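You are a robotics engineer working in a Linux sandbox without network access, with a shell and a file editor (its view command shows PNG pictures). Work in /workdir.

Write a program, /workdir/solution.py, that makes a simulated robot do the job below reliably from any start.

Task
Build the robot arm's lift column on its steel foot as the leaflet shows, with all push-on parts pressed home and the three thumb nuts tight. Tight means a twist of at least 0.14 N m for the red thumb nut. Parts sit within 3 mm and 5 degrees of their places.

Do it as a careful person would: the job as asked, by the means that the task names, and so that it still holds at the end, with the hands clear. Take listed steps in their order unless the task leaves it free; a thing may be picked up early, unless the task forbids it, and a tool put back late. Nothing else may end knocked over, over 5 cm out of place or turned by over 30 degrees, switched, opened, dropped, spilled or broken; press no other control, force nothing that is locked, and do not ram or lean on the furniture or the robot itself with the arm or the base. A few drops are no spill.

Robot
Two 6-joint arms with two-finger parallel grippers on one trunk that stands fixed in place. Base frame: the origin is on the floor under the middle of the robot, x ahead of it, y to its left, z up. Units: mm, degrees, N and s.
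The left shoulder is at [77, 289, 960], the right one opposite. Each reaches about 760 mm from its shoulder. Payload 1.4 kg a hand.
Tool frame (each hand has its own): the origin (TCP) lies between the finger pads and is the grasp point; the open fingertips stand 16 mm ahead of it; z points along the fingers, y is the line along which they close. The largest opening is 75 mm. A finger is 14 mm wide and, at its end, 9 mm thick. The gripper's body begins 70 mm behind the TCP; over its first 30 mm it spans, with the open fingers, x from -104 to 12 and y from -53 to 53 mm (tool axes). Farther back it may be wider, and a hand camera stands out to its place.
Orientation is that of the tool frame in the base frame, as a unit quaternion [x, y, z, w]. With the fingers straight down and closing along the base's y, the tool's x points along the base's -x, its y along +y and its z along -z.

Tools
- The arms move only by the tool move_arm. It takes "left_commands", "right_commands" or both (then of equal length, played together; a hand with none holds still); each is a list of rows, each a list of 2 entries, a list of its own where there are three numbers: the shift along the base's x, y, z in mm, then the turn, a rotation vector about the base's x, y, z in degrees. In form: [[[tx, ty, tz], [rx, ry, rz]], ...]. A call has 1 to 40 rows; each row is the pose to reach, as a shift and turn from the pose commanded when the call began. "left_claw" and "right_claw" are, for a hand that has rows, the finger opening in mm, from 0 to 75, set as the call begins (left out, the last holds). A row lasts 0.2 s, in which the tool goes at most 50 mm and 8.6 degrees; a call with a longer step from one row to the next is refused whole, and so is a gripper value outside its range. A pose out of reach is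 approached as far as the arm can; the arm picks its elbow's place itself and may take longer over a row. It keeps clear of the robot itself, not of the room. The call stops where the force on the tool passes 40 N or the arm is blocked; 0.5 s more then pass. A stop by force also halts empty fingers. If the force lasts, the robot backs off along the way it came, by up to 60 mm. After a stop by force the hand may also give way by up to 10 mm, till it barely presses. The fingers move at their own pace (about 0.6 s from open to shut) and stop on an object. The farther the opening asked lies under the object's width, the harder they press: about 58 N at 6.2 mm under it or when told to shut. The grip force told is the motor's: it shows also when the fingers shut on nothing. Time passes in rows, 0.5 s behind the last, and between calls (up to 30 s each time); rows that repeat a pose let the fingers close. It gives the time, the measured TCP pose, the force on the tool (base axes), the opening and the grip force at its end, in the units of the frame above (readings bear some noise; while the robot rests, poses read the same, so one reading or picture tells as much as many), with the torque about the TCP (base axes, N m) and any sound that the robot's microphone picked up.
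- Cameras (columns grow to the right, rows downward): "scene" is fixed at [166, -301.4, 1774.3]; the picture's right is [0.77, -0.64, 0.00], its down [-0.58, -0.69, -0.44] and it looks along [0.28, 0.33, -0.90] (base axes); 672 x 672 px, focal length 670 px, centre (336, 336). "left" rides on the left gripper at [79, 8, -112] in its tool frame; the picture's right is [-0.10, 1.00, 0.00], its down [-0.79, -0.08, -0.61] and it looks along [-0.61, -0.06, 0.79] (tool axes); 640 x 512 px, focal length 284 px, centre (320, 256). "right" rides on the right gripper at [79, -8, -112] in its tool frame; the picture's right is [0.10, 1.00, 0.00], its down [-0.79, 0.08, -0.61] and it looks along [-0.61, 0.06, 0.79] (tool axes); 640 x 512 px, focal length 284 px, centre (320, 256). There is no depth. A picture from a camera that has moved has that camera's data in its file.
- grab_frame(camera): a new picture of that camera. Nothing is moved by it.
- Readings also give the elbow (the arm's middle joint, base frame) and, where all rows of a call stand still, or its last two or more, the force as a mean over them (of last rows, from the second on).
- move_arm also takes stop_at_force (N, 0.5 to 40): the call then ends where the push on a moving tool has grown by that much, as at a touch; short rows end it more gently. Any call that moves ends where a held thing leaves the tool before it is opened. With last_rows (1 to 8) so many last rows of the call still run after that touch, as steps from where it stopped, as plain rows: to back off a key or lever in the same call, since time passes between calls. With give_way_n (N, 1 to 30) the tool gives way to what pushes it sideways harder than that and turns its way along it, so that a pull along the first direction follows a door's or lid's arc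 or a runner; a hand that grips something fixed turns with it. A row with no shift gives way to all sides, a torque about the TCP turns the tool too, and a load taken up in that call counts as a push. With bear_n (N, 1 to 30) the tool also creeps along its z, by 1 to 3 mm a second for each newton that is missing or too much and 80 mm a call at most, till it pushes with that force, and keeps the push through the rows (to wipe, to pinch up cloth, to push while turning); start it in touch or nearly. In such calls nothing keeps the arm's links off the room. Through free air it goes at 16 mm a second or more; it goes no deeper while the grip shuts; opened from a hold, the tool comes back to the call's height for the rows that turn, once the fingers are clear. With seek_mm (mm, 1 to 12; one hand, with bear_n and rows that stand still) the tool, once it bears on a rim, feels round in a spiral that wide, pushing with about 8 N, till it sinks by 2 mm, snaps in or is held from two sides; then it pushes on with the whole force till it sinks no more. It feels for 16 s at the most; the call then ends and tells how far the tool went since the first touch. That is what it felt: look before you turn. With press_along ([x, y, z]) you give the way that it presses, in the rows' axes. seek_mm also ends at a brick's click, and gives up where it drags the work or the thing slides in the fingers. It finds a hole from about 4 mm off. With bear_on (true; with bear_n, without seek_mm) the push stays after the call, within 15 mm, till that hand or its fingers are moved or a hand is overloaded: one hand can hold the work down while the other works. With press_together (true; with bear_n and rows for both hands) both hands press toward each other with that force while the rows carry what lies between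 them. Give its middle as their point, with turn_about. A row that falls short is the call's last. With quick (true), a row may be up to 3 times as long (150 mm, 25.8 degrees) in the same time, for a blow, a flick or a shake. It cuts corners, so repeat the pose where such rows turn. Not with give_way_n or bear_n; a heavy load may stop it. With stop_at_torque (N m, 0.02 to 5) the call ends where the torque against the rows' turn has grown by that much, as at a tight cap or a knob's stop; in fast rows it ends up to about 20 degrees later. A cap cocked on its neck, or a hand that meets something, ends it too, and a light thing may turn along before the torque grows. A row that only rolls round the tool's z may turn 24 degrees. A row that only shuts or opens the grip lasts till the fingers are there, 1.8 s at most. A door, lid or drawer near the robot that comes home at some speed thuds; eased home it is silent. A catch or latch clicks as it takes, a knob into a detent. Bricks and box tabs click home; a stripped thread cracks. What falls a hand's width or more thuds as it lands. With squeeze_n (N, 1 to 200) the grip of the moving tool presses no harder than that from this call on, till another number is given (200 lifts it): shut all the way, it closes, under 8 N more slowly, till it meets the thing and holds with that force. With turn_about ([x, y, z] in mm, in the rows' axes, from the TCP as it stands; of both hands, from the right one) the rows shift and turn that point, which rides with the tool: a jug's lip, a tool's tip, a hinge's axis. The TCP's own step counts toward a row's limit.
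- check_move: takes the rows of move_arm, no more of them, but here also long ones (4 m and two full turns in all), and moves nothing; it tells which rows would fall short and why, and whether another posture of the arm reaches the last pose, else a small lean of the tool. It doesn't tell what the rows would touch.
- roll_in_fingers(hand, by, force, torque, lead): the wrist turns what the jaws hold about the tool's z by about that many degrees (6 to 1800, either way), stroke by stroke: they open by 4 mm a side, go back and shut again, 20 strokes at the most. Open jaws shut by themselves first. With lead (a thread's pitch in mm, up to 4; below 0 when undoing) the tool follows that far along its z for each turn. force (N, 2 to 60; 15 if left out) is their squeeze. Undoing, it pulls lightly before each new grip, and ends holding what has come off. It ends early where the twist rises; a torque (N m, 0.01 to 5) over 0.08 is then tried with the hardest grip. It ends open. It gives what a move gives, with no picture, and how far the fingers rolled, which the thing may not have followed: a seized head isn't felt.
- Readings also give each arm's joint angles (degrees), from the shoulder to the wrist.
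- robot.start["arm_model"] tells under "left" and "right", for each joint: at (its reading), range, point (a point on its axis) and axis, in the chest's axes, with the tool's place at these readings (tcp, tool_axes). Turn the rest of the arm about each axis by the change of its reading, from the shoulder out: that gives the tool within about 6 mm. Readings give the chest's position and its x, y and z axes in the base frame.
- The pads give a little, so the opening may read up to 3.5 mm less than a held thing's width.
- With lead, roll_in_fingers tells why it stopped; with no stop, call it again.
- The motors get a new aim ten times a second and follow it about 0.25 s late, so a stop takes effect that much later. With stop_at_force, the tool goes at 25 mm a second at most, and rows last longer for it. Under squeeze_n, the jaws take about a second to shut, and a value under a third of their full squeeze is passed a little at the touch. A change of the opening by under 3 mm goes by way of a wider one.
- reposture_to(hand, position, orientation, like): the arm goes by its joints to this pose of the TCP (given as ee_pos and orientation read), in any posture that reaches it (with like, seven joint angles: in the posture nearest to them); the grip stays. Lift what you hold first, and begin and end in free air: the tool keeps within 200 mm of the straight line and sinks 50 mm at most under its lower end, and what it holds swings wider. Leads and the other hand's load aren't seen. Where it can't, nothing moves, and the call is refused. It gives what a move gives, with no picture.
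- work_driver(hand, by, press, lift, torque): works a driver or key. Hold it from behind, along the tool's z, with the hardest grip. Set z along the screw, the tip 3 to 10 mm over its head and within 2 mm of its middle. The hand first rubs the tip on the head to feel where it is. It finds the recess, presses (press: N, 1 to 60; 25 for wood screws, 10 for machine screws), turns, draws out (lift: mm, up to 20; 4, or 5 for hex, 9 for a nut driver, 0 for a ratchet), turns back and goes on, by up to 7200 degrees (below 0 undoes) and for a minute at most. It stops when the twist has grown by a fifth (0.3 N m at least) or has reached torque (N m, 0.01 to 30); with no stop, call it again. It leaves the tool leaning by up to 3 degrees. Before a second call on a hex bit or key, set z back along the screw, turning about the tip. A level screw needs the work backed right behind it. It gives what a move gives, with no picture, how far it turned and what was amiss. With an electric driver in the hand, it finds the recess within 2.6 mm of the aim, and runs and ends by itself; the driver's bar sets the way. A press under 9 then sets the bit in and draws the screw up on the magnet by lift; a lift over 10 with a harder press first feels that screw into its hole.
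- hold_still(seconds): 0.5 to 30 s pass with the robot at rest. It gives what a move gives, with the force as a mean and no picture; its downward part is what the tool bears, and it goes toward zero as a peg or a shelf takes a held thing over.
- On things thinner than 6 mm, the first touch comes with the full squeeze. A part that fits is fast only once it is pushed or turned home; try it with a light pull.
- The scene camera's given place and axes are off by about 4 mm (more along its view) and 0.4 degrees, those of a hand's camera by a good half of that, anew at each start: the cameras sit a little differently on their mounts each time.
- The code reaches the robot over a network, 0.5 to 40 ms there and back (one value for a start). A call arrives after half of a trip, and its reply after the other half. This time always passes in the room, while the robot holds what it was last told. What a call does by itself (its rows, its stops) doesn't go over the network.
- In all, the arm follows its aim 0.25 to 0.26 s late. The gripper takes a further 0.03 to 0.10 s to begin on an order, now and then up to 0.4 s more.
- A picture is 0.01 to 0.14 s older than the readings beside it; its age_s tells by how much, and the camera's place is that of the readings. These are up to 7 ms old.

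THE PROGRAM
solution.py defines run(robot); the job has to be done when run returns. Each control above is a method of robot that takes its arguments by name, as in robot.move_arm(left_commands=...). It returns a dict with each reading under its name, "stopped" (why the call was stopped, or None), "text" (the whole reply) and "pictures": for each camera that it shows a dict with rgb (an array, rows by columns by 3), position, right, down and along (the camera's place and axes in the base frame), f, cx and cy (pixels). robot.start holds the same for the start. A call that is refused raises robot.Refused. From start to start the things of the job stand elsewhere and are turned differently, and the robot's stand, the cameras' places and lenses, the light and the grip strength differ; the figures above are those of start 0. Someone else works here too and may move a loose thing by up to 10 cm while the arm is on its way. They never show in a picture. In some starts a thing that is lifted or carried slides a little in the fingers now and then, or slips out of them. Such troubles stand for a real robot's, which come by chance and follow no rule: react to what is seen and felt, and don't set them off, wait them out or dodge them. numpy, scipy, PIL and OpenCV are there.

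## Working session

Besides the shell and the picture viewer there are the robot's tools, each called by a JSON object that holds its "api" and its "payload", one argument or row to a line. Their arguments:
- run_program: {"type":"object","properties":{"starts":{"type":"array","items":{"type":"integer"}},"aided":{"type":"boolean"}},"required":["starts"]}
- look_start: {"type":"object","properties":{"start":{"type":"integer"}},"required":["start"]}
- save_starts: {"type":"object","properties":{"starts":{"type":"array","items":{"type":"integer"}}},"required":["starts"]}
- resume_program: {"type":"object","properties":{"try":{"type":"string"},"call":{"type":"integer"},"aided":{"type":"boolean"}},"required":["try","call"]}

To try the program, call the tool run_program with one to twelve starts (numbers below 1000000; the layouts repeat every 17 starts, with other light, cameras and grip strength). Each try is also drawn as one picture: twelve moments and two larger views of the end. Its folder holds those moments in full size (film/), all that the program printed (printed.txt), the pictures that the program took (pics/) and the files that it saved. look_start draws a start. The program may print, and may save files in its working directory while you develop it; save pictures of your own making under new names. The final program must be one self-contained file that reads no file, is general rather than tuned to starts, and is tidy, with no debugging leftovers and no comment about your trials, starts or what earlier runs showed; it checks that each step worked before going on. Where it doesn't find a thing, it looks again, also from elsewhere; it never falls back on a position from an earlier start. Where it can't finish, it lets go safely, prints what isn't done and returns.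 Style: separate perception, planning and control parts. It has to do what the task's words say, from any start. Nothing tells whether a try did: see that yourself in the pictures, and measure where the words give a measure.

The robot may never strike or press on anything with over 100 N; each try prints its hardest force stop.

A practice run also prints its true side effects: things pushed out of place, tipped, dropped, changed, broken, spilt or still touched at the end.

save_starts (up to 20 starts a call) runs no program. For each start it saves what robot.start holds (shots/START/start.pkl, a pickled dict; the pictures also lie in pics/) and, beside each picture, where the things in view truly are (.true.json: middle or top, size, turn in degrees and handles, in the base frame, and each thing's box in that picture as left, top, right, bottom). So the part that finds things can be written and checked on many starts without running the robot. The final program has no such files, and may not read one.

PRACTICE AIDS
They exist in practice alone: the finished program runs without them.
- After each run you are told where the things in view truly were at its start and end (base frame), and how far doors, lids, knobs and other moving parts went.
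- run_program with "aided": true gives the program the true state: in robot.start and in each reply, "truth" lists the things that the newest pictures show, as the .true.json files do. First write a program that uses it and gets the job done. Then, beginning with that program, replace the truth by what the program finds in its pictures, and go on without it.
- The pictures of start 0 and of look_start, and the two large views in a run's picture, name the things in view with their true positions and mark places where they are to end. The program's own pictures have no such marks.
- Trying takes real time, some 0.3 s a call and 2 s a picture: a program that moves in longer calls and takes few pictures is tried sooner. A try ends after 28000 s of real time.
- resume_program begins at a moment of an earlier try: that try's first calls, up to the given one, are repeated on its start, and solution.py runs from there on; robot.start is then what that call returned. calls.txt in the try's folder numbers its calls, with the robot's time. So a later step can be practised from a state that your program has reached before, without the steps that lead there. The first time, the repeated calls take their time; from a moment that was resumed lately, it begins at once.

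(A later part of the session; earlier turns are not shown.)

```bash
cd /workdir; cat src/30_kit.py src/40_view.py
```

```text
# ======================================================================================
# Models: the kit. A part's frame stands on its lowest point; the foot's has the motor's axis
# as z and looks along y at the rear rod.
# ======================================================================================

RODS = [(-58, 0), (58, 0), (0, 58)]
FRONT = (0, -52)


def frame(x, y, inner, z0, z1, centre=(0, 0)):
    """The four walls of a pocket."""
    (u, v), (a, b) = centre, inner
    return [box(u - x, u - a, v - y, v + y, z0, z1), box(u + a, u + x, v - y, v + y, z0, z1),
            box(u - x, u + x, v + b, v + y, z0, z1), box(u - x, u + x, v - y, v - b, z0, z1)]


def tee(height):
    return [box(-76.3, 76.3, -18.2, 18.2, 0, height), box(-18.2, 18.2, 18.2, 76.3, 0, height)]


def octagon(a, c, z0, z1):
    return np.array([[a, -c], [a, c], [c, a], [-c, a], [-a, c], [-a, -c], [-c, -a], [c, -a]], float), z0, z1


FOOT = Shape(
    cylinders=[(x, y, *piece) for x, y in RODS for piece in ((12, 8, 75), (4.8, 75, 174.5), (2.65, 174.5, 192))],
    prisms=[box(-84.9, 84.9, -70, 79.9, 7.1, 7.2), *frame(24.8, 24.8, (21.35, 21.35), 8, 19.1)[:3],
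            box(-24.8, -9.2, -24.8, -21.35, 8, 19.1), box(9.2, 24.8, -24.8, -21.35, 8, 19.1),
            box(-13, 13, -60.6, -43.4, 8, 53), box(-8.2, 8.2, -58.8, -55.3, 53, 61.3),
            box(-8.2, 8.2, -48.7, -45.2, 53, 61.3)], step=2.0)

# A grip: the point of the part that the finger tips come down to, the headings that the hand may
# have there (None: any), the part's width between the pads, and how far it may swivel there.
Grip = namedtuple("Grip", "point headings width drawback swivel", defaults=[0, 0.5])


@dataclass(eq=False)
class Kind:
    """A kind of part. spots: points of it by their colour. symmetry: in how many turns it looks the
    same (0: it is round). seats: where it is to end, in the foot's frame. gates: the heights above
    its seat at which it may meet a rim. drops: heights from which it may be left to slide home.
    lean and rest: how far it may lean, and how high it rests, before it is taken. falls: the ways
    in which it may tip over, as (axis, angle)."""
    name: str
    shape: Shape
    spots: dict
    symmetry: int
    grips: list
    seats: list
    gates: tuple
    joint: str = "slides"
    drops: tuple = (0,)
    lean: float = 0.3
    rest: float = 0
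    falls: tuple = ()

    def __post_init__(self):
        self.part, self.attitude = self, np.eye(4)

    @property
    def entry(self):
        return self.gates[0]

    @cached_property
    def fallen(self):
        """The kinds that it makes when it has dropped: perched on something, or tipped over."""
        return [Fallen(self, axis, angle) for axis, angle in ((1, 0), *self.falls)]

    @cached_property
    def halo(self):
        """Points on the table just round it."""
        ways = ring_points(1, 0, 16)
        corners = np.vstack(self.shape.pieces) * [1, 1, 0]
        return corners[(ways @ corners.T).argmax(1)] + ways * (5 + self.radius / 15)

    @cached_property
    def height(self):
        return np.vstack(self.shape.pieces)[:, 2].max()

    @cached_property
    def radius(self):
        return np.linalg.norm(np.vstack(self.shape.pieces)[:, :2], axis=1).max()


class Fallen(Kind):
    """A part as it lies when it has tipped by an angle about its x or y. attitude is the part's
    own frame in the frame of this kind, which stands on the lowest point under its colour."""

    def __init__(self, part, axis, angle):
        T = hinge(axis, angle)
        middle = apply(T, next(iter(part.spots.values()))).mean(0)[:2] * bool(angle % 180)
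        T = pose([*-middle, -apply(T, np.vstack(part.shape.pieces))[:, 2].min()]) @ T
        spots = {colour: apply(T, points * [0.85, 0.85, 0.9]) for colour, points in part.spots.items()} if angle else part.spots
        headings, grips = ((90, 270), (0, 180))[axis], []
        for grip in part.grips:
            if grip.width > 6 and grip.headings in (None, headings):
                x, y, z = apply(T, [np.add(grip.point, (0, 0, 4))])[0]
                grips.append(grip._replace(point=(x, y, max(z - 4, 1.5)), headings=headings if angle % 180 else grip.headings))
        super().__init__(f"fallen {part.name} {axis} {angle}", Turned(part.shape, T), spots, 1 if angle % 180 else part.symmetry,
                         grips if angle else part.grips, [], (), lean=4 if angle else 8)
        self.part, self.attitude = part, T


def disc(name, radius, height, holes, spots, grip_heights, seats, gates, hub=(0, 0), **more):
    """A round part, which may stand on a hub (radius, height)."""
    cylinders = [(0, 0, radius, hub[1], height)] + [(0, 0, hub[0], 0, hub[1])] * (hub[1] > 0)
    shape = Shape(cylinders, rings=[(0, 0, r, height) for r in holes])
    grips = [Grip((0, 0, z), None, 2 * radius, k) for k, z in enumerate(grip_heights)]
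    return Kind(name, shape, spots, 0, grips, seats, gates, **more)


def tee_grips(z, drawback=0):
    return [Grip((x * share, y * share, z), (0, 180) if x else (90, 270), 36.3, drawback + k)
            for k, share in enumerate((0.65, 1)) for x, y in RODS]


def on_rods(z):
    return [(x, y, z) for x, y in RODS[::-1]]


MOTOR = Kind(
    "stepper motor",
    Shape([(0, 0, 10.5, 38, 39.7), (0, 0, 2.3, 39.7, 60)],
          [octagon(21, 16.8, 0, 9), octagon(20.6, 15, 9, 30), octagon(21, 16.8, 30, 38), box(-8, 8, -28, -21, 1.5, 7.5)],
          rings=[(x, y, 1.5, 38) for x, y in product((-15.5, 15.5), repeat=2)]),
    {"not green": np.vstack([ring_points(16, 38), ring_points(20.5, 19)]), "grey": ring_points(15, 38)}, 1,
    [Grip((0, y, z), (90, 270), 42, (z - 24 - y / 2) / 8) for y in (0, -7, -14) for z in (24, 29)]
    + [Grip((0, 0, 26), (0, 180), 42, 1), Grip((0, 0, 50), range(255, 286, 3), 4.6, 9, 4),
       Grip((0, 0, 42), (*range(0, 250, 18), *range(254, 287, 4), *range(300, 360, 15)), 4.6, 8, 4)],
    [(0, 0, 8)], (11,), drops=(0, 6), falls=[(1, 90)])
SWITCH = Kind(
    "limit switch",
    Shape([(0, 0, 1.9, 21, 26)], [box(-12, 12, -7.6, 7.6, 8.6, 9.6), box(-9.7, 9.7, -3.4, 3.4, 9.6, 21)]),
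    {"red": grid((-11, -5, 5, 11), (-6.3, 6.3), [9.6]), "black": grid((-7.5, -5, 5, 7.5), [0], (16, 20))}, 2,
    [Grip((0, 0, 13.5), (90, 270), 19.4, 1), Grip((0, 0, 13.5), (0, 180), 6.9), Grip((5, 0, 13.5), (0, 180), 6.9, 3)],
    [(*FRONT, 56)], (6,), "clicks", falls=[(1, 101), (0, 110), (0, 73)])
COUPLER = disc("shaft coupler", 9.35, 25, [5], {"blue": np.vstack([ring_points(7.4, 25), ring_points(5, 8)])},
               (10, 16), [(0, 0, 56)], (12,), joint="clicks", falls=[(1, 90)])
SPINDLE = Kind(
    "spindle", Shape([(0, 0, 4, 0, 18), (0, 0, 10.8, 18, 22), (0, 0, 4.9, 22, 35), (0, 0, 3.75, 35, 139)]),
    {"brass": ring_points(8, 22)}, 0, [Grip((0, 0, 95), None, 8)], [(0, 0, 69)], (12,), "clicks",
    lean=2, rest=4, falls=[(1, 93.4)])
STOP = disc("bump stop", 13.9, 15.5, [5.2], {"black": np.vstack([ring_points(10, 15.5), ring_points(13.5, 8)])},
            (2.5, 7), on_rods(75), (117, 100), drops=(0, 15, 30, 45, 60, 75), falls=[(1, 90)])
CARRIAGE = Kind(
    "carriage",
    Shape(prisms=tee(17.5) + [box(-15.1, 15.1, -61.6, -18.2, 0, 7.7), *frame(15.1, 9.6, (12.1, 6.7), 7.7, 17.5, FRONT)],
          rings=[(x, y, 9.5, 17.5) for x, y in RODS] + [(0, 0, 5, 17.5)], step=2.5),
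    {"orange": np.r_[grid((-72, -40, -20, 20, 40, 72), (-12, 12), [17]), grid((-12, 12), (-50, -30, 30, 45, 72), [8])]},
    1, [Grip((0, -50, 2.5), (90, 270), 30), *tee_grips(3, 1)], [(0, 0, 91)], (118, 13), "hangs", (0, 10, 25, 45))
BUSH = Kind(
    "rod bearing",
    Shape([(0, 0, 9.2, 0, 16.5), (0, 0, 15, 16.5, 19.3), (0, 0, 9.3, 19.3, 35.2)],
          rings=[(0, 0, 5.4, 35.5)] + [(0, 0, 9.3, z) for z in (3.8, 5.1, 29.9, 31.2)]),
    {"not green": ring_points(12.3, 19.3), "grey": ring_points(7.4, 35.5)}, 0,
    [Grip((0, 0, 24), None, 18.6), Grip((0, 0, 29), None, 18.6, 1)], on_rods(93), (99, 82, 16), falls=[(1, 71)])
SERVO = Kind(
    "servo", Shape([(0, 0, 2.4, 26, 31.7)], [box(-11.4, 11.4, -6, 6, 0, 26)]),
    {"blue": grid((-9.5, -6, 6, 9.5), (-4, 4), [26])}, 2,
    [Grip((0, 0, 13), (90, 270), 23), Grip((0, 0, 13), (0, 180), 12)], [(*FRONT, 99)], (10,),
    falls=[(0, 90), (1, 90)])
PINION = disc("pinion", 11.7, 14, [], {"yellow": np.vstack([ring_points(9, 14), ring_points(4, 14, 4)])},
              [4], [(*FRONT, 126)], (5,), hub=(5, 5.7), joint="clicks", lean=8, falls=[(1, 40), (1, 90), (1, 180)])
PLATE = Kind(
    "top plate",
    Shape([(0, 0, 14.8, 10, 14)], tee(10), rings=[(x, y, 3, 10) for x, y in RODS] + [(0, 0, 12.6, 14)], step=2.5),
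    {"white": np.r_[grid((-72, -45, -25, 25, 45, 72), (-12, 12), [10]), grid((-12, 12), (30, 45, 72), [10])]}, 1,
    tee_grips(2), [(0, 0, 175)], (33, 17))
BEARING = disc("ball bearing", 11.5, 8, [9.6, 6.3, 4.2], {"red": ring_points(8, 8), "not red": ring_points(4.3, 8)},
               [2], [(0, 0, 185)], (23,), joint="lies", drops=[3], falls=[(1, 90)])
NUT = disc("thumb nut", 10.7, 12, [2.7], {"red": np.vstack([ring_points(9, 12, 6), ring_points(4.7, 12)])},
           [4.5], on_rods(185), (7,), hub=(6.5, 3), joint="screws", falls=[(1, 90), (1, 180)])
WHEEL = disc("hand wheel", 14.5, 20, [], {"purple": np.vstack([ring_points(11, 20), ring_points(4, 20, 4)])},
             [8], [(0, 0, 200)], (8,), hub=(8.4, 9), joint="clicks", falls=[(1, 56), (1, 90), (1, 180)])

ORDER = [MOTOR, SWITCH, COUPLER, SPINDLE, STOP, CARRIAGE, BUSH, SERVO, PINION, PLATE, BEARING, NUT, WHEEL]

STAND = Kind("foot", FOOT, {"grey": grid((-75, -35, 35, 75), (-62, -30, 35, 72), [7])}, 1, [], [], ())
SPINDLE_SWAY = Shape([(0, 0, 8, 0, 142)])
THREAD_LENGTH, THREAD_PITCH = 5.3, 1.0
CUP = Shape([(0, 0, 10.5, 4, 21)], [box(-22, 22, -28, 28, 0, 4)])
MOTOR_PLUG = grid((-5, 0, 5), (-26, -24), [7.5])
LEAFLET_WIDTH = 420
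LEAFLET = Shape(prisms=[box(k * 6 - 4, 200, -214, 214, 0, k * 10.4 + 14) for k in range(25)])
PAGE_CORNERS = np.array([(0, -210, 4), (0, 210, 4), (148.5, 210, 261), (148.5, -210, 261)])
PAGE = Shape(hulls=[np.vstack([PAGE_CORNERS + [1, 0, -0.5], PAGE_CORNERS + [3, 0, -1.5]])],
             lines=zip(PAGE_CORNERS, np.roll(PAGE_CORNERS, 1, 0)))

# The space that is kept clear of until it has been looked at.
UNSEEN = Shape(prisms=[box(150, 570, -400, 790, 0, 200), box(150, 570, -790, -400, 0, 240), box(570, 930, -790, 790, 0, 290)])
LOW_THINGS = Shape(prisms=[box(150, 930, -790, 790, 0, 55)])
# ======================================================================================
# Perception: pictures, and fitting shapes to their edges
# ======================================================================================

# Ranges of hue (degrees), saturation and brightness.
COLOURS = {"red": (-15, 17, 0.27, 1, 0.09, 1), "orange": (17, 36, 0.5, 1, 0.3, 1), "brass": (32, 56, 0.45, 1, 0.25, 1),
           "yellow": (38, 70, 0.32, 1, 0.42, 1), "blue": (198, 234, 0.38, 1, 0.15, 1), "purple": (245, 300, 0.28, 1, 0.2, 1),
           "black": (-30, 330, 0, 0.27, 0, 0.33), "grey": (-30, 330, 0, 0.19, 0.24, 1), "white": (-30, 330, 0, 0.2, 0.66, 1),
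           "green": (100, 180, 0.17, 1, 0.08, 1)}


class View:
    """A picture with the pose of its camera. blockers are (shape, pose, growth) of what hides things."""

    def __init__(self, picture, camera, blockers=()):
        self.rgb, self.focal = picture["rgb"], picture["f"]
        self.centre = np.array([picture["cx"], picture["cy"]]) - 0.5
        self.camera, self.blockers = camera, list(blockers)
        self.sightings = []

    def set_tool(self, tool):
        """Places a hand camera's view by the pose of its tool."""
        self.tool, self.camera = tool, tool @ self.arm.mount()
        self.blockers[:1] = [(hand_shape(self.opening), tool, 1.2)]

    @property
    @lru_cache(6)
    def smooth(self):
        return cv2.GaussianBlur(self.rgb.astype(np.float32), (0, 0), 0.6)

    @cached_property
    def edge_maps(self):
        """How clearly each pixel lies on an edge, for each of 8 directions of its normal."""
        gx, gy = cv2.Sobel(self.smooth, -1, 1, 0), cv2.Sobel(self.smooth, -1, 0, 1)
        scale = (self.smooth.mean(2) + 60) * 0.8
        slopes = [np.linalg.norm(gx * np.cos(a) + gy * np.sin(a), axis=2) / scale for a in np.arange(8) * np.pi / 8]
        return np.array([cv2.GaussianBlur(np.clip(slopes[k] - slopes[k - 4], 0, 1) * 255, (0, 0), 1.0)
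                         for k in range(8)]).astype(np.uint8)

    @cached_property
    def colours(self):
        """For each colour, how far each pixel has it."""
        hsv = cv2.cvtColor(self.smooth / 255, cv2.COLOR_RGB2HSV)
        hsv[..., 0] = (hsv[..., 0] + 30) % 360 - 30
        hsv[hsv[..., 2] < 0.09, 1] = 0
        shares = {name: cv2.GaussianBlur(cv2.inRange(hsv, limits[::2], tuple(np.add(limits[1::2], 1e-3))), (3, 3), 0.7)
                  for name, limits in COLOURS.items()}
        return shares | {f"not {name}": 255 - shares[name] for name in ("green", "red")}

    @cached_property
    def clear(self):
        """255 where the hand itself isn't in the picture."""
        mask = np.full(self.rgb.shape[:2], 255, np.uint8)
        for hull in finger_hulls(self.opening) + [PALM]:
            cv2.fillConvexPoly(mask, cv2.convexHull(self.project(hull, self.tool).astype(np.int32)), 0)
        return cv2.erode(mask, np.ones((9, 9)))

    def fade(self):
        """Frees the memory of the picture; the sightings stay."""
        for name in ("rgb", "edge_maps", "colours", "clear"):
            self.__dict__.pop(name, None)

    def coarseness(self, T):
        """About how many mm a pixel covers of something that lies at T."""
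        sight = self.camera[:3, 3] - T[:3, 3]
        distance = np.linalg.norm(sight)
        return distance / self.focal / np.sqrt(max(sight[2] / distance, 0.05))

    def project(self, points, T=np.eye(4)):
        seen = apply(inv(self.camera) @ T, points)
        return seen[..., :2] / seen[..., 2:].clip(1) * self.focal + self.centre

    def inside(self, pixels):
        return ((pixels > 3) & (pixels < np.array(self.rgb.shape[1::-1]) - 4)).all(-1)

    def lookup(self, image, pixels, *channel):
        u, v = np.moveaxis(np.round(pixels).astype(int), -1, 0)
        return image[(*channel, v.clip(0, self.rgb.shape[0] - 1), u.clip(0, self.rgb.shape[1] - 1))]

    def shows(self, points, others=()):
        """Which of these base-frame points are in the picture and hidden by nothing."""
        eye = self.camera[:3, 3]
        seen = self.inside(self.project(points)) & ((points - eye) @ self.camera[:3, 2] > 20)
        rays = points - eye
        lengths = np.linalg.norm(rays, axis=1)
        for shape, T, grow in [*self.blockers, *others]:
            middle, radius = shape.ball
            middle = T[:3, :3] @ middle + T[:3, 3] - eye
            along = np.minimum(rays @ middle / lengths, lengths)
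            near = seen & (middle @ middle - 2 * along * (rays @ middle) / lengths + along ** 2 < radius ** 2)
            if near.any():
                seen[near] = ~shape.hides((eye - T[:3, 3]) @ T[:3, :3], (points[near] - T[:3, 3]) @ T[:3, :3], grow)
        return seen

    def outline(self, bodies, T, others=()):
        """The visible edges of bodies, given as (shape, pose in T): their points in T's frame,
        their pixels and their normals in the picture."""
        points, tangents = [], []
        for shape, local in bodies:
            p, t = shape.edges(apply(inv(T @ local), [self.camera[:3, 3]])[0])
            points.append(apply(local, p))
            tangents.append(t @ local[:3, :3].T)
        points, tangents = np.vstack(points), np.vstack(tangents)
        seen = self.shows(apply(T, points), [(shape, T @ local, -0.12) for shape, local in bodies] + list(others))
        pixels = self.project(points[seen], T)
        along = self.project(points[seen] + 0.1 * tangents[seen], T) - pixels
        along /= np.linalg.norm(along, axis=1)[:, None] + 1e-12
        return points[seen], pixels, along[:, ::-1] * [1, -1]

    def edges_near(self, pixels, normals, reach):
        """For each pixel, how far along its normal the likeliest edge lies, and how clear that is."""
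        if not len(pixels):
            return np.zeros(0), np.zeros(0)
        steps = np.arange(-reach - 1, reach + 1.01, 0.5)
        places = pixels[:, None] + steps[:, None] * normals[:, None]
        along = normals[:, None, ::-1] * [1, -1]
        colours = sum(cv2.remap(self.smooth, (places + k * along).astype(np.float32), None, cv2.INTER_LINEAR,
                                borderMode=cv2.BORDER_REPLICATE) for k in (-1, 0, 1)) / 3
        slope = 100 * np.linalg.norm(colours[:, 2:] - colours[:, :-2], axis=2) / (colours[:, 1:-1].mean(2) + 60)
        peak = (slope[:, 1:-1] >= slope[:, :-2]) & (slope[:, 1:-1] > slope[:, 2:])
        merit = peak * np.sqrt(slope[:, 1:-1]) * np.exp(-0.5 * (steps[2:-2] / (0.7 * reach)) ** 2)
        best, rows = merit.argmax(1), np.arange(len(pixels))
        before, at, after = (slope[rows, best + k] for k in range(3))
        offset = steps[best + 2] + 0.25 * (before - after) / np.minimum(before - 2 * at + after, -1e-6)
        clearness = (merit.max(1) > 0) * np.clip((at - 2.2) / 7, 0, 1)
        return np.where(clearness > 0, offset, 0), clearness

    def leverage(self, T, points, normals):
        """Pixels that each edge point moves along its normal for each nudge of T."""
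        local = inv(self.camera) @ T
        seen = apply(local, points)
        pull = self.focal / seen[:, 2:] * np.c_[normals, -(normals * seen[:, :2]).sum(1) / seen[:, 2]]
        pull = pull @ local[:3, :3]
        return np.c_[pull, np.radians(np.cross(points, pull))]


# quality: the share of the expected edges that were found; information: inverse covariance of a nudge.
Fit = namedtuple("Fit", "pose quality edges information")
EDGE_NOISE = 0.8


def alone(shape):
    return [(shape, np.eye(4))]


def fit(views, bodies, start, spread, prior=None, others=(), reaches=(4, 3, 3, 2, 2, 1.5), pivot=np.eye(4), near=1e4):
    """The pose near start at which the edges of bodies best match the views, given that it lies
    within about spread (a nudge at pivot) of prior. Edges within near of the pivot count most."""
    T, prior = start @ pivot, (start if prior is None else prior) @ pivot
    bodies = [(shape, inv(pivot) @ local) for shape, local in bodies]
    stiffness = np.diag(1 / np.asarray(spread, float) ** 2)
    for reach in reaches:
        rows = []
        for view in views:
            points, pixels, normals = view.outline(bodies, T, others)
            rows.append(np.c_[view.leverage(T, points, normals), *view.edges_near(pixels, normals, reach),
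                              1 + (points ** 2).sum(1) / near ** 2])
        rows = np.vstack(rows)
        J, (offset, clearness, remoteness) = rows[:, :6], rows[:, 6:].T
        step, drift = np.zeros(6), gap(T, prior)
        for _ in range(4):
            weight = clearness / (1 + ((offset - J @ step) / (0.3 * reach)) ** 2) / EDGE_NOISE ** 2 / remoteness
            information = J.T @ (weight[:, None] * J)
            step = np.linalg.solve(information + stiffness, J.T @ (weight * offset) + stiffness @ drift)
        T = nudge(T, step)
    found = (clearness * (abs(offset - J @ step) < 0.8)).sum()
    return Fit(T @ inv(pivot), found / max(len(rows), 20), len(rows), information)


def edge_scores(view, bodies, T, guesses, others=(), most=250):
    """How well the outline that bodies have at T matches the picture at each of the guessed poses."""
    points, _, normals = view.outline(bodies, T, others)
    if len(points) < 8:
        return np.zeros(len(guesses))
    thin = slice(None, None, len(points) // most + 1)
    channel = np.round(np.arctan2(normals[thin, 1], normals[thin, 0]) * 8 / np.pi).astype(int) % 8
    return view.lookup(view.edge_maps, view.project(points[thin], guesses), channel).mean(1) / 255


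def camera_pose(picture):
    U, _, V = np.linalg.svd(np.stack([picture["right"], picture["down"], picture["along"]], 1))
    return pose(picture["position"], U @ V)


def swing_search(view, bodies, T, angle, others=()):
    """T swung about the camera, by up to angle, to where its outline matches best."""
    steps = np.arange(-angle, angle + 0.01, 0.4)
    guesses = view.camera @ pose(R=turn(grid(steps, steps, steps[len(steps) // 2 % 3::3]))) @ inv(view.camera) @ T
    return guesses[edge_scores(view, bodies, T, guesses, others, 150).argmax()]


def fit_mount(picture, mount, opening):
    """The true pose of a hand's camera in the tool frame, from the outline of the open fingers."""
    view, hand = View(picture, np.eye(4)), hand_shape(opening)
    points = apply(inv(mount), hand.points)
    outline = Shape(hulls=[PALM - [0, 0, 1000]])
    outline.points, outline.tangents = points, hand.tangents @ mount[:3, :3]
    result = fit([view], alone(outline), np.eye(4), [1.5, 1.5, 3, 0.15, 0.15, 0.15], reaches=(9, 8, 6, 4, 4, 3, 2, 1.5))
    return mount @ inv(result.pose), result.quality
```

```bash
cd /workdir; cat src/43_find.py src/48_bench.py src/49_sight.py
```

```text
# ======================================================================================
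# Perception: finding things, and calibrating the arms by them
# ======================================================================================

@dataclass(eq=False)
class Thing:
    """Something that lies on the table. For a round one, the yaw of its pose means nothing."""
    kind: Kind
    pose: np.ndarray
    quality: float = 1
    relays: int = 0
    seen: list = field(default_factory=list)


SURE, LIKELY = 0.76, 0.45
LEANING = 7.5


def colour_scores(view, kind, T, guesses, others=(), halo=0.6):
    """How far the picture has a kind's colours on it and not round it, at each of the guessed poses."""
    def shares(colour, spots, on_surface=kind is kind.part):
        spots = spots[view.shows(apply(T, spots), [(kind.shape, T, -1.0)] * on_surface + list(others))]
        return view.lookup(view.colours[colour], view.project(spots, guesses)) / 255

    on = [share.mean(1) for share in map(shares, kind.spots, kind.spots.values()) if share.size] or [np.zeros(len(guesses))]
    around = shares(next(iter(kind.spots)), kind.halo, True)
    return (np.mean(on, 0) + np.min(on, 0)) / 2 * (1 - halo * around.sum(1) / max(around.shape[1], 4))


def search(view, kind, T, shifts, yaws=(0,), others=()):
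    """Of the poses made from T by these base-frame shifts and own yaws, the likeliest, with its score."""
    best = (-1, T)
    for yaw in yaws:
        turned = T @ hinge(2, yaw)
        guesses = pose(shifts) @ turned
        scores = (edge_scores(view, alone(kind.shape), turned, guesses, others, 120)
                  + 0.6 * colour_scores(view, kind, turned, guesses, others))
        best = max(best, (scores.max(), guesses[scores.argmax()]), key=lambda pair: pair[0])
    return best


def judged(view, kind, result, others, trust=0):
    """A fit whose quality counts edges and colours alike. As shade spoils colours, they count as trust at least."""
    colour = colour_scores(view, kind, result.pose, result.pose[None], others)[0]
    return result._replace(quality=np.sqrt(result.quality * max(colour, trust)))


def locate(view, kind, T, reach, turn_reach=0, others=()):
    """Fits a thing that lies on the table within reach of T, turned by up to turn_reach."""
    pixel = np.linalg.norm(view.camera[:3, 3] - T[:3, 3]) / view.focal
    turn_reach = min(turn_reach, 180 / kind.symmetry) if kind.symmetry else 0
    for step in (max(2.5 * pixel, kind.part.radius / 12), 1.2 * pixel)[int(reach < 12 * pixel and turn_reach < 20):]:
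        turn_step = np.clip(2 * np.degrees(step / kind.radius), 2, 15)
        steps = np.arange(-int(reach / step), int(reach / step) + 1) * step
        yaws = np.arange(-int(turn_reach / turn_step), int(turn_reach / turn_step) + 1) * turn_step
        T = search(view, kind, T, grid(steps, steps, [0]), yaws, others)[1]
        reach, turn_reach = 1.5 * step, turn_step * bool(kind.symmetry)
    level = upright(T, TABLE + kind.rest if kind is kind.part else None)
    spread = [4, 4, 0.5 + kind.lean / 8, kind.lean, kind.lean, 6 if kind.symmetry else 1e-3]
    return judged(view, kind, fit([view], alone(kind.shape), T, spread, level, others, (3, 2, 2, 1.5)), others)


def relocate(view, kind, T, reach, others):
    """Fits a thing that is known to lie at about T, in a view from close by. Such a view tells
    well in which direction the thing lies, and badly how far off."""
    across = np.linalg.svd([T[:3, 3] + [0, 0, min(kind.height / 2, 20)] - view.camera[:3, 3]])[2][1:]
    steps = np.arange(-reach, reach + 0.1, 0.75)
    T = search(view, kind, T, grid(steps, steps) @ across, (0, -3, 3, -6, 6) if kind.symmetry else (0,), others)[1]

    def match(prior, lean):
        spread = [0.5, 0.5, 0.5, lean, lean, 4 if kind.symmetry else 1e-3]
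        return fit([view], alone(kind.shape), prior, spread, None, others, (3, 2, 2, 1.5))

    result = match(T, kind.lean)
    if kind.lean > LEANING > lean_of(result.pose):
        result = match(upright(result.pose), 0.3)
    return judged(view, kind, result, others, 0.45)


def showing(views, kind, T, others=()):
    """The views that show most of a thing, the best first."""
    points = apply(T, kind.shape.points[::len(kind.shape.points) // 30 + 1])
    views = [view for view in views if view.shows(points, others).mean() > 0.75]
    return sorted(views, key=lambda view: view.coarseness(T))


SWEEP_CORNER, SWEEP_SIZE, SWEEP_CELL = np.array([140, -540]), (380, 540), 2.0
SWEEP_PLACES = (SWEEP_CORNER + grid(*map(np.arange, SWEEP_SIZE)) * SWEEP_CELL).reshape(*SWEEP_SIZE, 2)


def top_down(views, colour, height):
    """A map of how far the views agree on a colour at this height above the table."""
    plane = np.array([[0, SWEEP_CELL, SWEEP_CORNER[0]], [SWEEP_CELL, 0, SWEEP_CORNER[1]], [0, 0, TABLE + height], [0, 0, 1]])
    total, cover = np.zeros((2, *SWEEP_SIZE), np.float32)
    for view in views:
        lens = np.array([[view.focal, 0, view.centre[0]], [0, view.focal, view.centre[1]], [0, 0, 1]])
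        mapping, eye = lens @ inv(view.camera)[:3] @ plane, view.camera[:3, 3]
        depth = mapping[2, 0] * np.arange(SWEEP_SIZE[1]) + mapping[2, 1] * np.arange(SWEEP_SIZE[0])[:, None] + mapping[2, 2]
        has, clear = (cv2.warpPerspective(image, mapping, SWEEP_SIZE[::-1], flags=cv2.INTER_LINEAR | cv2.WARP_INVERSE_MAP)
                      for image in (view.colours[colour], view.clear))
        weight = clear / 255 * (depth > 30) * (SWEEP_PLACES[..., 0] > shadow_edge(eye)) * (300 / depth.clip(200)) ** 3
        total += weight * has / 255
        cover += weight
    return total / (cover + 0.05)


def find_mat(views):
    """The corners (least and greatest x and y) of the work mat."""
    green = cv2.morphologyEx(np.uint8(top_down(views, "green", 0) > 0.4), cv2.MORPH_OPEN, np.ones((5, 5)))
    _, labels, stats, _ = cv2.connectedComponentsWithStats(green)
    places = SWEEP_PLACES[labels == 1 + stats[1:, cv2.CC_STAT_AREA].argmax()]
    return np.percentile(places, (0.1, 99.9), axis=0)


def find_surroundings(views, mat):
    """The leaflet that leans at the back of the mat, and the space beyond the mat, as bodies."""
    width = int(LEAFLET_WIDTH / SWEEP_CELL)
    green = top_down(views, "green", 0)
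    paper, front = cv2.blur(top_down(views, "grey", 0) - green, (width, 11)), cv2.blur(green, (width, 5))
    edge = SWEEP_PLACES[np.unravel_index((np.roll(paper, -5, 0) + np.roll(front, 3, 0)).argmax(), SWEEP_SIZE)]
    rough, steps = pose([*edge, TABLE]), np.arange(-12, 13, 2)
    guesses = nudge(rough, grid(steps, steps, [0], [0], [0], steps / 3))
    start = guesses[sum(edge_scores(view, alone(PAGE), rough, guesses) for view in views).argmax()]
    page = fit(views, alone(PAGE), start, [10, 10, 0.3, 0.05, 0.05, 3], reaches=(4, 3, 2, 2)).pose
    (_, right), (far, left) = mat
    beyond = [box(max(far, edge[0] + 110) + 15, 1200, -900, 900, 0, 900)]
    for distance, height in ((55, 50), (125, 240)):
        beyond += [box(150, 1200, -900, right - distance, 0, height), box(150, 1200, left + distance, 900, 0, height)]
    return [(LEAFLET, upright(page, TABLE)), (Shape(prisms=beyond), pose((0, 0, TABLE)))]


def colour_peaks(views, kind, count, allowed=1):
    """The places on the table where the views best agree on a patch of a kind's colours."""
    heat = 0
    for colour, spots in kind.spots.items():
        if colour != "not red":
            share = top_down(views, colour, kind.rest + spots[:, 2].max()) * np.float32(allowed)
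            size = max(0.8 * np.linalg.norm(spots[:, :2], axis=1).mean(), 7) / SWEEP_CELL
            share = cv2.GaussianBlur(share, (0, 0), size)
            xx, yy, xy = (cv2.Sobel(share, -1, *order, scale=size ** 2 / 4) for order in ((2, 0), (0, 2), (1, 1)))
            heat += (-(xx + yy) / 2 - np.hypot((xx - yy) / 2, xy)) * (np.float32(allowed) > 0)
    cells = np.argwhere((heat == cv2.dilate(heat, np.ones((13, 13)))) & (heat > 0.01))
    return [pose([*SWEEP_PLACES[tuple(cell)], TABLE + kind.rest]) for cell in cells[np.argsort(-heat[tuple(cells.T)])[:count]]]


def plug_scores(views, T, others):
    """For each quarter turn of the motor at T, how likely the views make it that its plug is there."""
    scores = []
    for turned in T @ hinge(2, np.arange(4) * 90):
        points, shares = apply(turned, MOTOR_PLUG), [(0.4, 2)]
        for view in views:
            seen = view.project(points[view.shows(points, [(MOTOR.shape, turned, -0.3), *others])])
            shares += [(share / 255, view.coarseness(T) ** -2) for share in view.lookup(view.colours["grey"], seen)]
        scores.append(np.average(np.array(shares)[:, 0], weights=np.array(shares)[:, 1]))
    return np.array(scores)


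def recognise(views, kind, T, others):
    """A thing of this kind near T, as the views that show it best have it; or None."""
    thing, qualities, views = Thing(kind, T), [], showing(views, kind, T, others)
    for view in views[:4]:
        result = locate(view, kind, thing.pose, *((10, 8) if thing.seen else (8 + kind.part.radius / 3, 180)), others)
        if kind in (CARRIAGE, PLATE) and not thing.seen and LIKELY - 0.1 < result.quality < 0.8:
            turned = [locate(view, kind, result.pose @ hinge(2, yaw), 12, 8, others) for yaw in (90, 180, 270)]
            result = max(result, *turned, key=lambda other: other.quality)
        qualities.append(result.quality)
        if result.quality > LIKELY:
            thing.pose = thing.pose if thing.seen else result.pose
            thing.seen.append((view, result.pose))
        if len(qualities) > 1 and (max(qualities) < LIKELY - 0.1 or sorted(qualities)[-2] > SURE):
            break
    if not thing.seen:
        return None
    thing.quality = np.mean(sorted(qualities + [LIKELY])[-2:])
    if kind is MOTOR:
        scores = plug_scores(views, thing.pose, others)
        quarter = hinge(2, 90 * scores.argmax())
        thing.pose, thing.seen = thing.pose @ quarter, [(view, T @ quarter) for view, T in thing.seen]
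        thing.quality = min(thing.quality, LIKELY + 0.05 + np.ptp(np.sort(scores)[-2:]) * 0.7)
    return thing


def beside(mat, places):
    return np.linalg.norm(places - places.clip(*mat), axis=-1)


def open_ground(known, mat, highest=3):
    """A map of how likely each place of the table is to hold a thing that isn't known yet."""
    free = Terrain(known, platform=PLATFORM).levels[2][cell_of(SWEEP_PLACES)] < TABLE + highest
    return free * np.clip(1.3 - beside(mat, SWEEP_PLACES) / 60, 0.2, 1)


def detect(views, wanted, known, mat):
    """Finds things on the table, given how many of each kind are wanted and the bodies that are known."""
    others, finds = [(shape, T, 1.0) for shape, T in known + [(PLATFORM, np.eye(4))]], []
    ground, allowed = Terrain(known, platform=PLATFORM), open_ground(known, mat)
    for kind in sorted(wanted, key=lambda kind: "not green" in kind.spots):
        for thing in (thing for thing in finds if "not green" in kind.spots and thing.quality > SURE):
            allowed[np.linalg.norm(SWEEP_PLACES - thing.pose[:2, 3], axis=2) < 0.8 * thing.kind.radius + 6] = 0
        for T in colour_peaks(views, kind, wanted[kind] + (4 if len(wanted) > 3 else 9), allowed):
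            if sum(thing.quality > SURE and thing.kind is kind for thing in finds) < wanted[kind] + (kind is NUT):
                thing = recognise(views, kind, T, others)
                if thing and ground.room(apply(raised(thing.pose, 9), kind.shape.surface * [0.8, 0.8, 0])[None], 0)[0] >= 0:
                    finds.append(thing)
    for bearing in [thing for thing in finds if thing.kind is BEARING and thing.quality > 0.55]:
        finds = [thing for thing in finds if thing.kind is not NUT or np.linalg.norm(gap(thing.pose, bearing.pose)[:2]) > 10]
    finds.sort(key=lambda thing: -thing.quality)
    places = np.array([thing.pose[:2, 3] for thing in finds]).reshape(-1, 2)
    slots = [kind for kind, count in wanted.items() for _ in range(count)]
    merit, choice = np.zeros((len(slots), len(finds))), {}
    for thing, place in zip(finds, places):
        first = np.argmax(np.linalg.norm(places - place, axis=1) < max(17, 0.8 * thing.kind.radius))
        for slot in (slot for slot, kind in enumerate(slots) if kind is thing.kind and (slot, first) not in choice):
            merit[slot, first], choice[slot, first] = thing.quality - LIKELY - 0.25 * (beside(mat, place) > 30), thing
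    detect.finds = finds  #dev
    return [choice[pair] for pair in zip(*linear_sum_assignment(merit.clip(0), maximize=True)) if merit[pair] > 0]


def detect_fallen(views, kind, hints, known, mat):
    """Finds a part that may have dropped near one of the hints, however it has come to lie. The list holds one or none."""
    others, ground = [(shape, T, 1.0) for shape, T in known + [(PLATFORM, np.eye(4))]], Terrain(known, platform=PLATFORM)
    finds = []
    for T in [*hints, *colour_peaks(views, kind, 4, open_ground(known, mat, 10))]:
        for floor in {ground.levels[0][cell_of(apply(T, kind.halo * share))].max() for share in (0.1, 0.8)}:
            for way in kind.fallen if floor > TABLE else [kind] + kind.fallen[1:]:
                finds += filter(None, [recognise(views, way, upright(T, floor + way.rest), others)])
    log("fallen", *[(t.kind.name[-5:], t.quality, t.pose[:3, 3]) for t in sorted(finds, key=lambda t: -t.quality)[:4]])  #dev
    return sorted(finds, key=lambda thing: -thing.quality)[:1]


def match_foot(view, T, angle, bodies=alone(FOOT)):
    """Fits the foot, with what is built on it, in a view whose pose may be off by so many degrees."""
    start = swing_search(view, bodies, T, angle)
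    return fit([view], bodies, start, [30, 30, 30, 10, 10, 10], reaches=(8, 6, 4, 4, 3, 2, 2, 1.5))


def spot_foot(view, mat):
    """The pose in which a view shows the foot standing on the mat, or None."""
    fits = []
    for T in colour_peaks([view], STAND, 3, beside(mat, SWEEP_PLACES) == 0):
        steps = np.arange(-48, 49, 6)
        score, T = search(view, STAND, T, grid(steps, steps, [0]), np.arange(0, 180, 6))
        if score > 0.4:
            fits += [match_foot(view, T @ hinge(2, yaw), 2) for yaw in (0, 90, 180, 270)]
    for T, quality, edges, _ in sorted(fits, key=lambda result: -result.quality):
        if quality > 0.52 and edges > 400 and lean_of(T) < 12 and abs(T[2, 3] - TABLE) < 45 and beside(mat, T[:2, 3]) == 0:
            return upright(T, TABLE)
    return None


def sight(view, thing, seen):
    """Notes where a view shows a thing, for the calibration."""
    marks = np.array([(0, 0, min(0.7 * thing.kind.height, 25))])
    if thing.kind is STAND:
        marks = np.vstack([grid((-80, 0, 80), (-65, 75), [7]), on_rods(75), on_rods(180)])
    pixels = view.project(marks, seen)
    view.sightings.append((thing, marks[view.inside(pixels)], pixels[view.inside(pixels)]))


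def calibrate(arms, views):
    """Fits the errors of both arms, and the places of the things, to all sightings."""
    things = list({thing: 0 for view in views for thing, *_ in view.sightings})
    n, shifts = len(ARM_ERROR_SPREAD), pose(np.eye(3)[:2] * 0.1)
    stiffness = 1 / np.r_[ARM_ERROR_SPREAD, ARM_ERROR_SPREAD, np.tile([30, 30, 10], len(things))] ** 2
    for tolerance in (30, 5, 2, 1.5):
        normal = np.diag(stiffness)
        pull = -stiffness * np.r_[arms[0].errors, arms[1].errors, np.zeros(3 * len(things))]
        for view in (view for view in views if view.sightings):
            errors = view.arm.errors + 0.1 * np.eye(n + 1, n)
            cameras = view.arm.true_pose(view.joints, view.play, errors) @ view.arm.mount(errors)
            rows, misses, noise = [], [], []
            for thing, marks, pixels in view.sightings:
                moved = np.array([*(shifts @ thing.pose), thing.pose @ hinge(2, 0.1)])
                seen = apply(np.vstack([inv(cameras[-1]) @ moved, inv(cameras) @ thing.pose]), marks)
                seen = (seen[..., :2] / seen[..., 2:] * view.focal + view.centre).reshape(len(seen), -1)
                slopes, row = (seen[:-1] - seen[-1]).T / 0.1, np.zeros((pixels.size, len(stiffness)))
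                row[:, 2 * n + 3 * things.index(thing):][:, :3] = slopes[:, :3]
                row[:, n * arms.index(view.arm):][:, :n] = slopes[:, 3:]
                rows.append(row)
                misses.append(pixels.ravel() - seen[-1])
                noise += [0.3 * (1 + (misses[-1] ** 2).mean() / tolerance ** 2) ** 2] * pixels.size
            rows = np.vstack(rows)
            wobble = rows[:, n * arms.index(view.arm):][:, :6] * 0.08
            weighted = np.linalg.solve(np.diag(noise) + wobble @ wobble.T, rows).T
            normal += weighted @ rows
            pull += weighted @ np.concatenate(misses)
        step = np.linalg.solve(normal, pull)
        for arm, change in zip(arms, step[:2 * n].reshape(2, n)):
            arm.errors = arm.errors + change
        for thing, (x, y, yaw) in zip(things, step[2 * n:].reshape(-1, 3)):
            thing.pose = pose((x, y, 0)) @ thing.pose @ hinge(2, yaw)
    for view in views:
        view.arm.place_view(view)
class Bench:
    """What is known of the work place: the foot, what is built on it, and what lies around."""

    def __init__(self):
        self.stand = None
        self.built = []
        self.loose = []
        self.fixtures = []
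        self.unseen = [(UNSEEN, pose((0, 0, TABLE)))]
        self.mat = None

    @property
    def foot(self):
        return self.stand.pose

    def bodies(self, without=None):
        return ([(shape, self.foot @ local) for shape, local in self.built] + self.fixtures
                + [(thing.kind.shape, thing.pose) for thing in self.loose if thing is not without])

    def blockers(self, without=None):
        return [(shape, T, 0.5) for shape, T in self.bodies(without) + alone(PLATFORM)]

    def blind_spots(self, views, coarseness):
        """Free places on the mat that none of the views shows more finely than that."""
        low, high = self.mat.clip([PLATFORM_EDGE, -np.inf], np.inf) + [[18], [-18]]
        places = grid(*(np.linspace(a, b, int((b - a) / 40) + 2) for a, b in zip(low, high)), [TABLE + 5])
        places = places[Terrain(self.bodies(), platform=PLATFORM).room(places[:, None], 0) >= 6]
        for view in views:
            fine = np.array([view.coarseness(T) < coarseness for T in pose(places)], bool)
            places = places[~(fine & view.shows(places, self.blockers()))]
        return list(pose(places - [0, 0, 5]))

    def terrain(self, without=None, points=np.zeros((0, 3))):
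        sway = [(SPINDLE_SWAY, thing.pose) for thing in self.loose if thing.kind is SPINDLE and thing is not without]
        return Terrain(self.bodies(without) + sway + self.unseen, points)

    def free_spots(self, thing):
        """Places on the mat where a thing would be clear of all else."""
        radius = thing.kind.radius
        spots = grid(*(np.arange(low + radius + 8, high - radius - 8, 24) for low, high in self.mat.T), [TABLE])
        spots = np.vstack([spots, [*thing.pose[:2, 3], TABLE]])
        disc = np.vstack([ring_points(r, 0.5, int(r) + 1) for r in np.arange(radius, 0, -8)])
        return spots[self.terrain(thing).room(spots[:, None] + disc, 0) >= 13]
def anchor(view, bench, place, others=()):
    """Corrects a view's pose by the column's edges, above all by those near a place."""
    pivot = pose(apply(inv(bench.foot), [place])[0])
    start = swing_search(view, bench.built, bench.foot, 2, others)
    result = fit([view], bench.built, start, [3, 3, 3, 0.6, 0.6, 0.6], bench.foot, others, pivot=pivot, near=70)
    if result.quality > 0.3:
        view.set_tool(bench.foot @ inv(result.pose) @ view.tool)
    anchor.quality = result.quality  #dev


def refit_foot(view, bench):
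    """Fits the column, which may have been shifted and turned a little on the table."""
    steps = np.arange(-24, 25, 3)
    guesses = nudge(bench.foot, grid(steps, steps, [0], [0], [0], steps[2:-2] / 1.5))
    start = guesses[edge_scores(view, bench.built, bench.foot, guesses, most=200).argmax()]
    fits = [fit([view], bench.built, T, [10, 10, 2, 0.5, 0.5, 4], reaches=(6, 4, 3, 2, 1.5)) for T in (bench.foot, start)]
    return fits[int(fits[1].quality > fits[0].quality + 0.05)]


def squared_up(place, planned, point):
    """A part's pose in the tool frame once the pads have centred a point of it and set it square to them."""
    R = turn(turn_vector(place[:3, :3] @ planned[:3, :3].T) * [0, 1, 0]) @ planned[:3, :3]
    return pose(apply(place, [point])[0] * [1, 0, 1] - R @ point, R)


SLIDES = np.insert(grid(np.arange(-8, 8.1), [0], np.arange(-8, 8.1), [0], np.arange(-16, 17, 4)), 5, 0, axis=1)


def fit_held(views, bench, kind, gripped, swivel):
    """The fit of a held part, given its pose in the tool frame as it was gripped, and whether it has
    slid since. The first view is the holding hand's own; a second tells how far from that the part is.
    Only of a large part do the pictures tell whether it has tipped between the pads."""
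    bodies, others, hold = alone(kind.shape), bench.blockers(), inv(gripped)
    expected, pads = views[0].tool @ gripped, hinge(2, yaw_of(hold) + 180, apply(hold, [(0, 0, 10)])[0])

    def match(start, spread):
        spread = np.array([*spread, swivel if kind.symmetry else 1e-3])
        result = fit(views[:1], bodies, start, spread, None, others, (7, 5, 4, 3, 2, 1.5), pads)
        if len(views) > 1:
            ray, steps = result.pose[:3, 3] - views[0].camera[:3, 3], np.arange(-7, 7.1, 0.5)
            guesses = pose(steps[:, None] * ray / np.linalg.norm(ray)) @ result.pose
            scores = edge_scores(views[1], bodies, result.pose, guesses, others) * (1 - steps ** 2 / 200)
            result = fit(views, bodies, guesses[scores.argmax()], spread, start, others, (3, 2, 2, 1.5), pads)
        return result

    firm = match(expected, (1.5, 0.8, 2, 0.4, 0.7))
    large = max(kind.radius, kind.height) > 33
    slides = SLIDES[large | (SLIDES[:, 4] == 0)]
    guesses = nudge(expected @ pads, slides) @ inv(pads)
    scores = sum(edge_scores(view, bodies, firm.pose, guesses, others, 150) for view in views)
    scores *= 1 - (slides ** 2 / [900, 1, 900, 1, 3000, 1]).sum(1)
    slid = match(guesses[scores.argmax()], (2, 0.8, 2, 0.4, 3 if large else 0.7))
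    log("held", firm.quality, gap(expected @ pads, firm.pose @ pads), "slid", slid.quality, gap(expected @ pads, slid.pose @ pads))  #dev
    return (slid, True) if slid.quality > firm.quality + 0.07 else (firm, False)


def find_on_column(views, bench, kind, goal):
    """The nudge from its goal to where a part is seen, there or above, and how surely it is seen."""
    others, bodies, best = bench.blockers(), alone(kind.shape), (-1, 0)
    for start in np.arange(4, kind.entry + 10, 10):
        heights = start + np.arange(-5, 5, 0.7)
        T, guesses = raised(goal, start), raised(goal, heights)
        scores = sum(edge_scores(view, bodies, T, guesses, others) + 0.6 * colour_scores(view, kind, T, guesses, others)
                     for view in views)
        best = max(best, (scores.max(), heights[scores.argmax()]))
    spread, findings = [1, 1, 2, 1, 1, 1.5 if kind.symmetry else 1e-3], []
    for height in (best[1], 0)[:1 + (best[1] > 2)]:
        result = fit(views, bodies, raised(goal, height), spread, others=others, reaches=(3, 2, 2, 1.5))
        colour = max(colour_scores(view, kind, result.pose, result.pose[None], others, 0)[0] for view in views)
        findings.append((gap(goal, result.pose), np.sqrt(result.quality * max(colour, 0.3))))
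    log("on column", best[1], gap(goal, result.pose), result.quality, colour, result.edges)  #dev
    return max(findings, key=lambda finding: finding[1])
```

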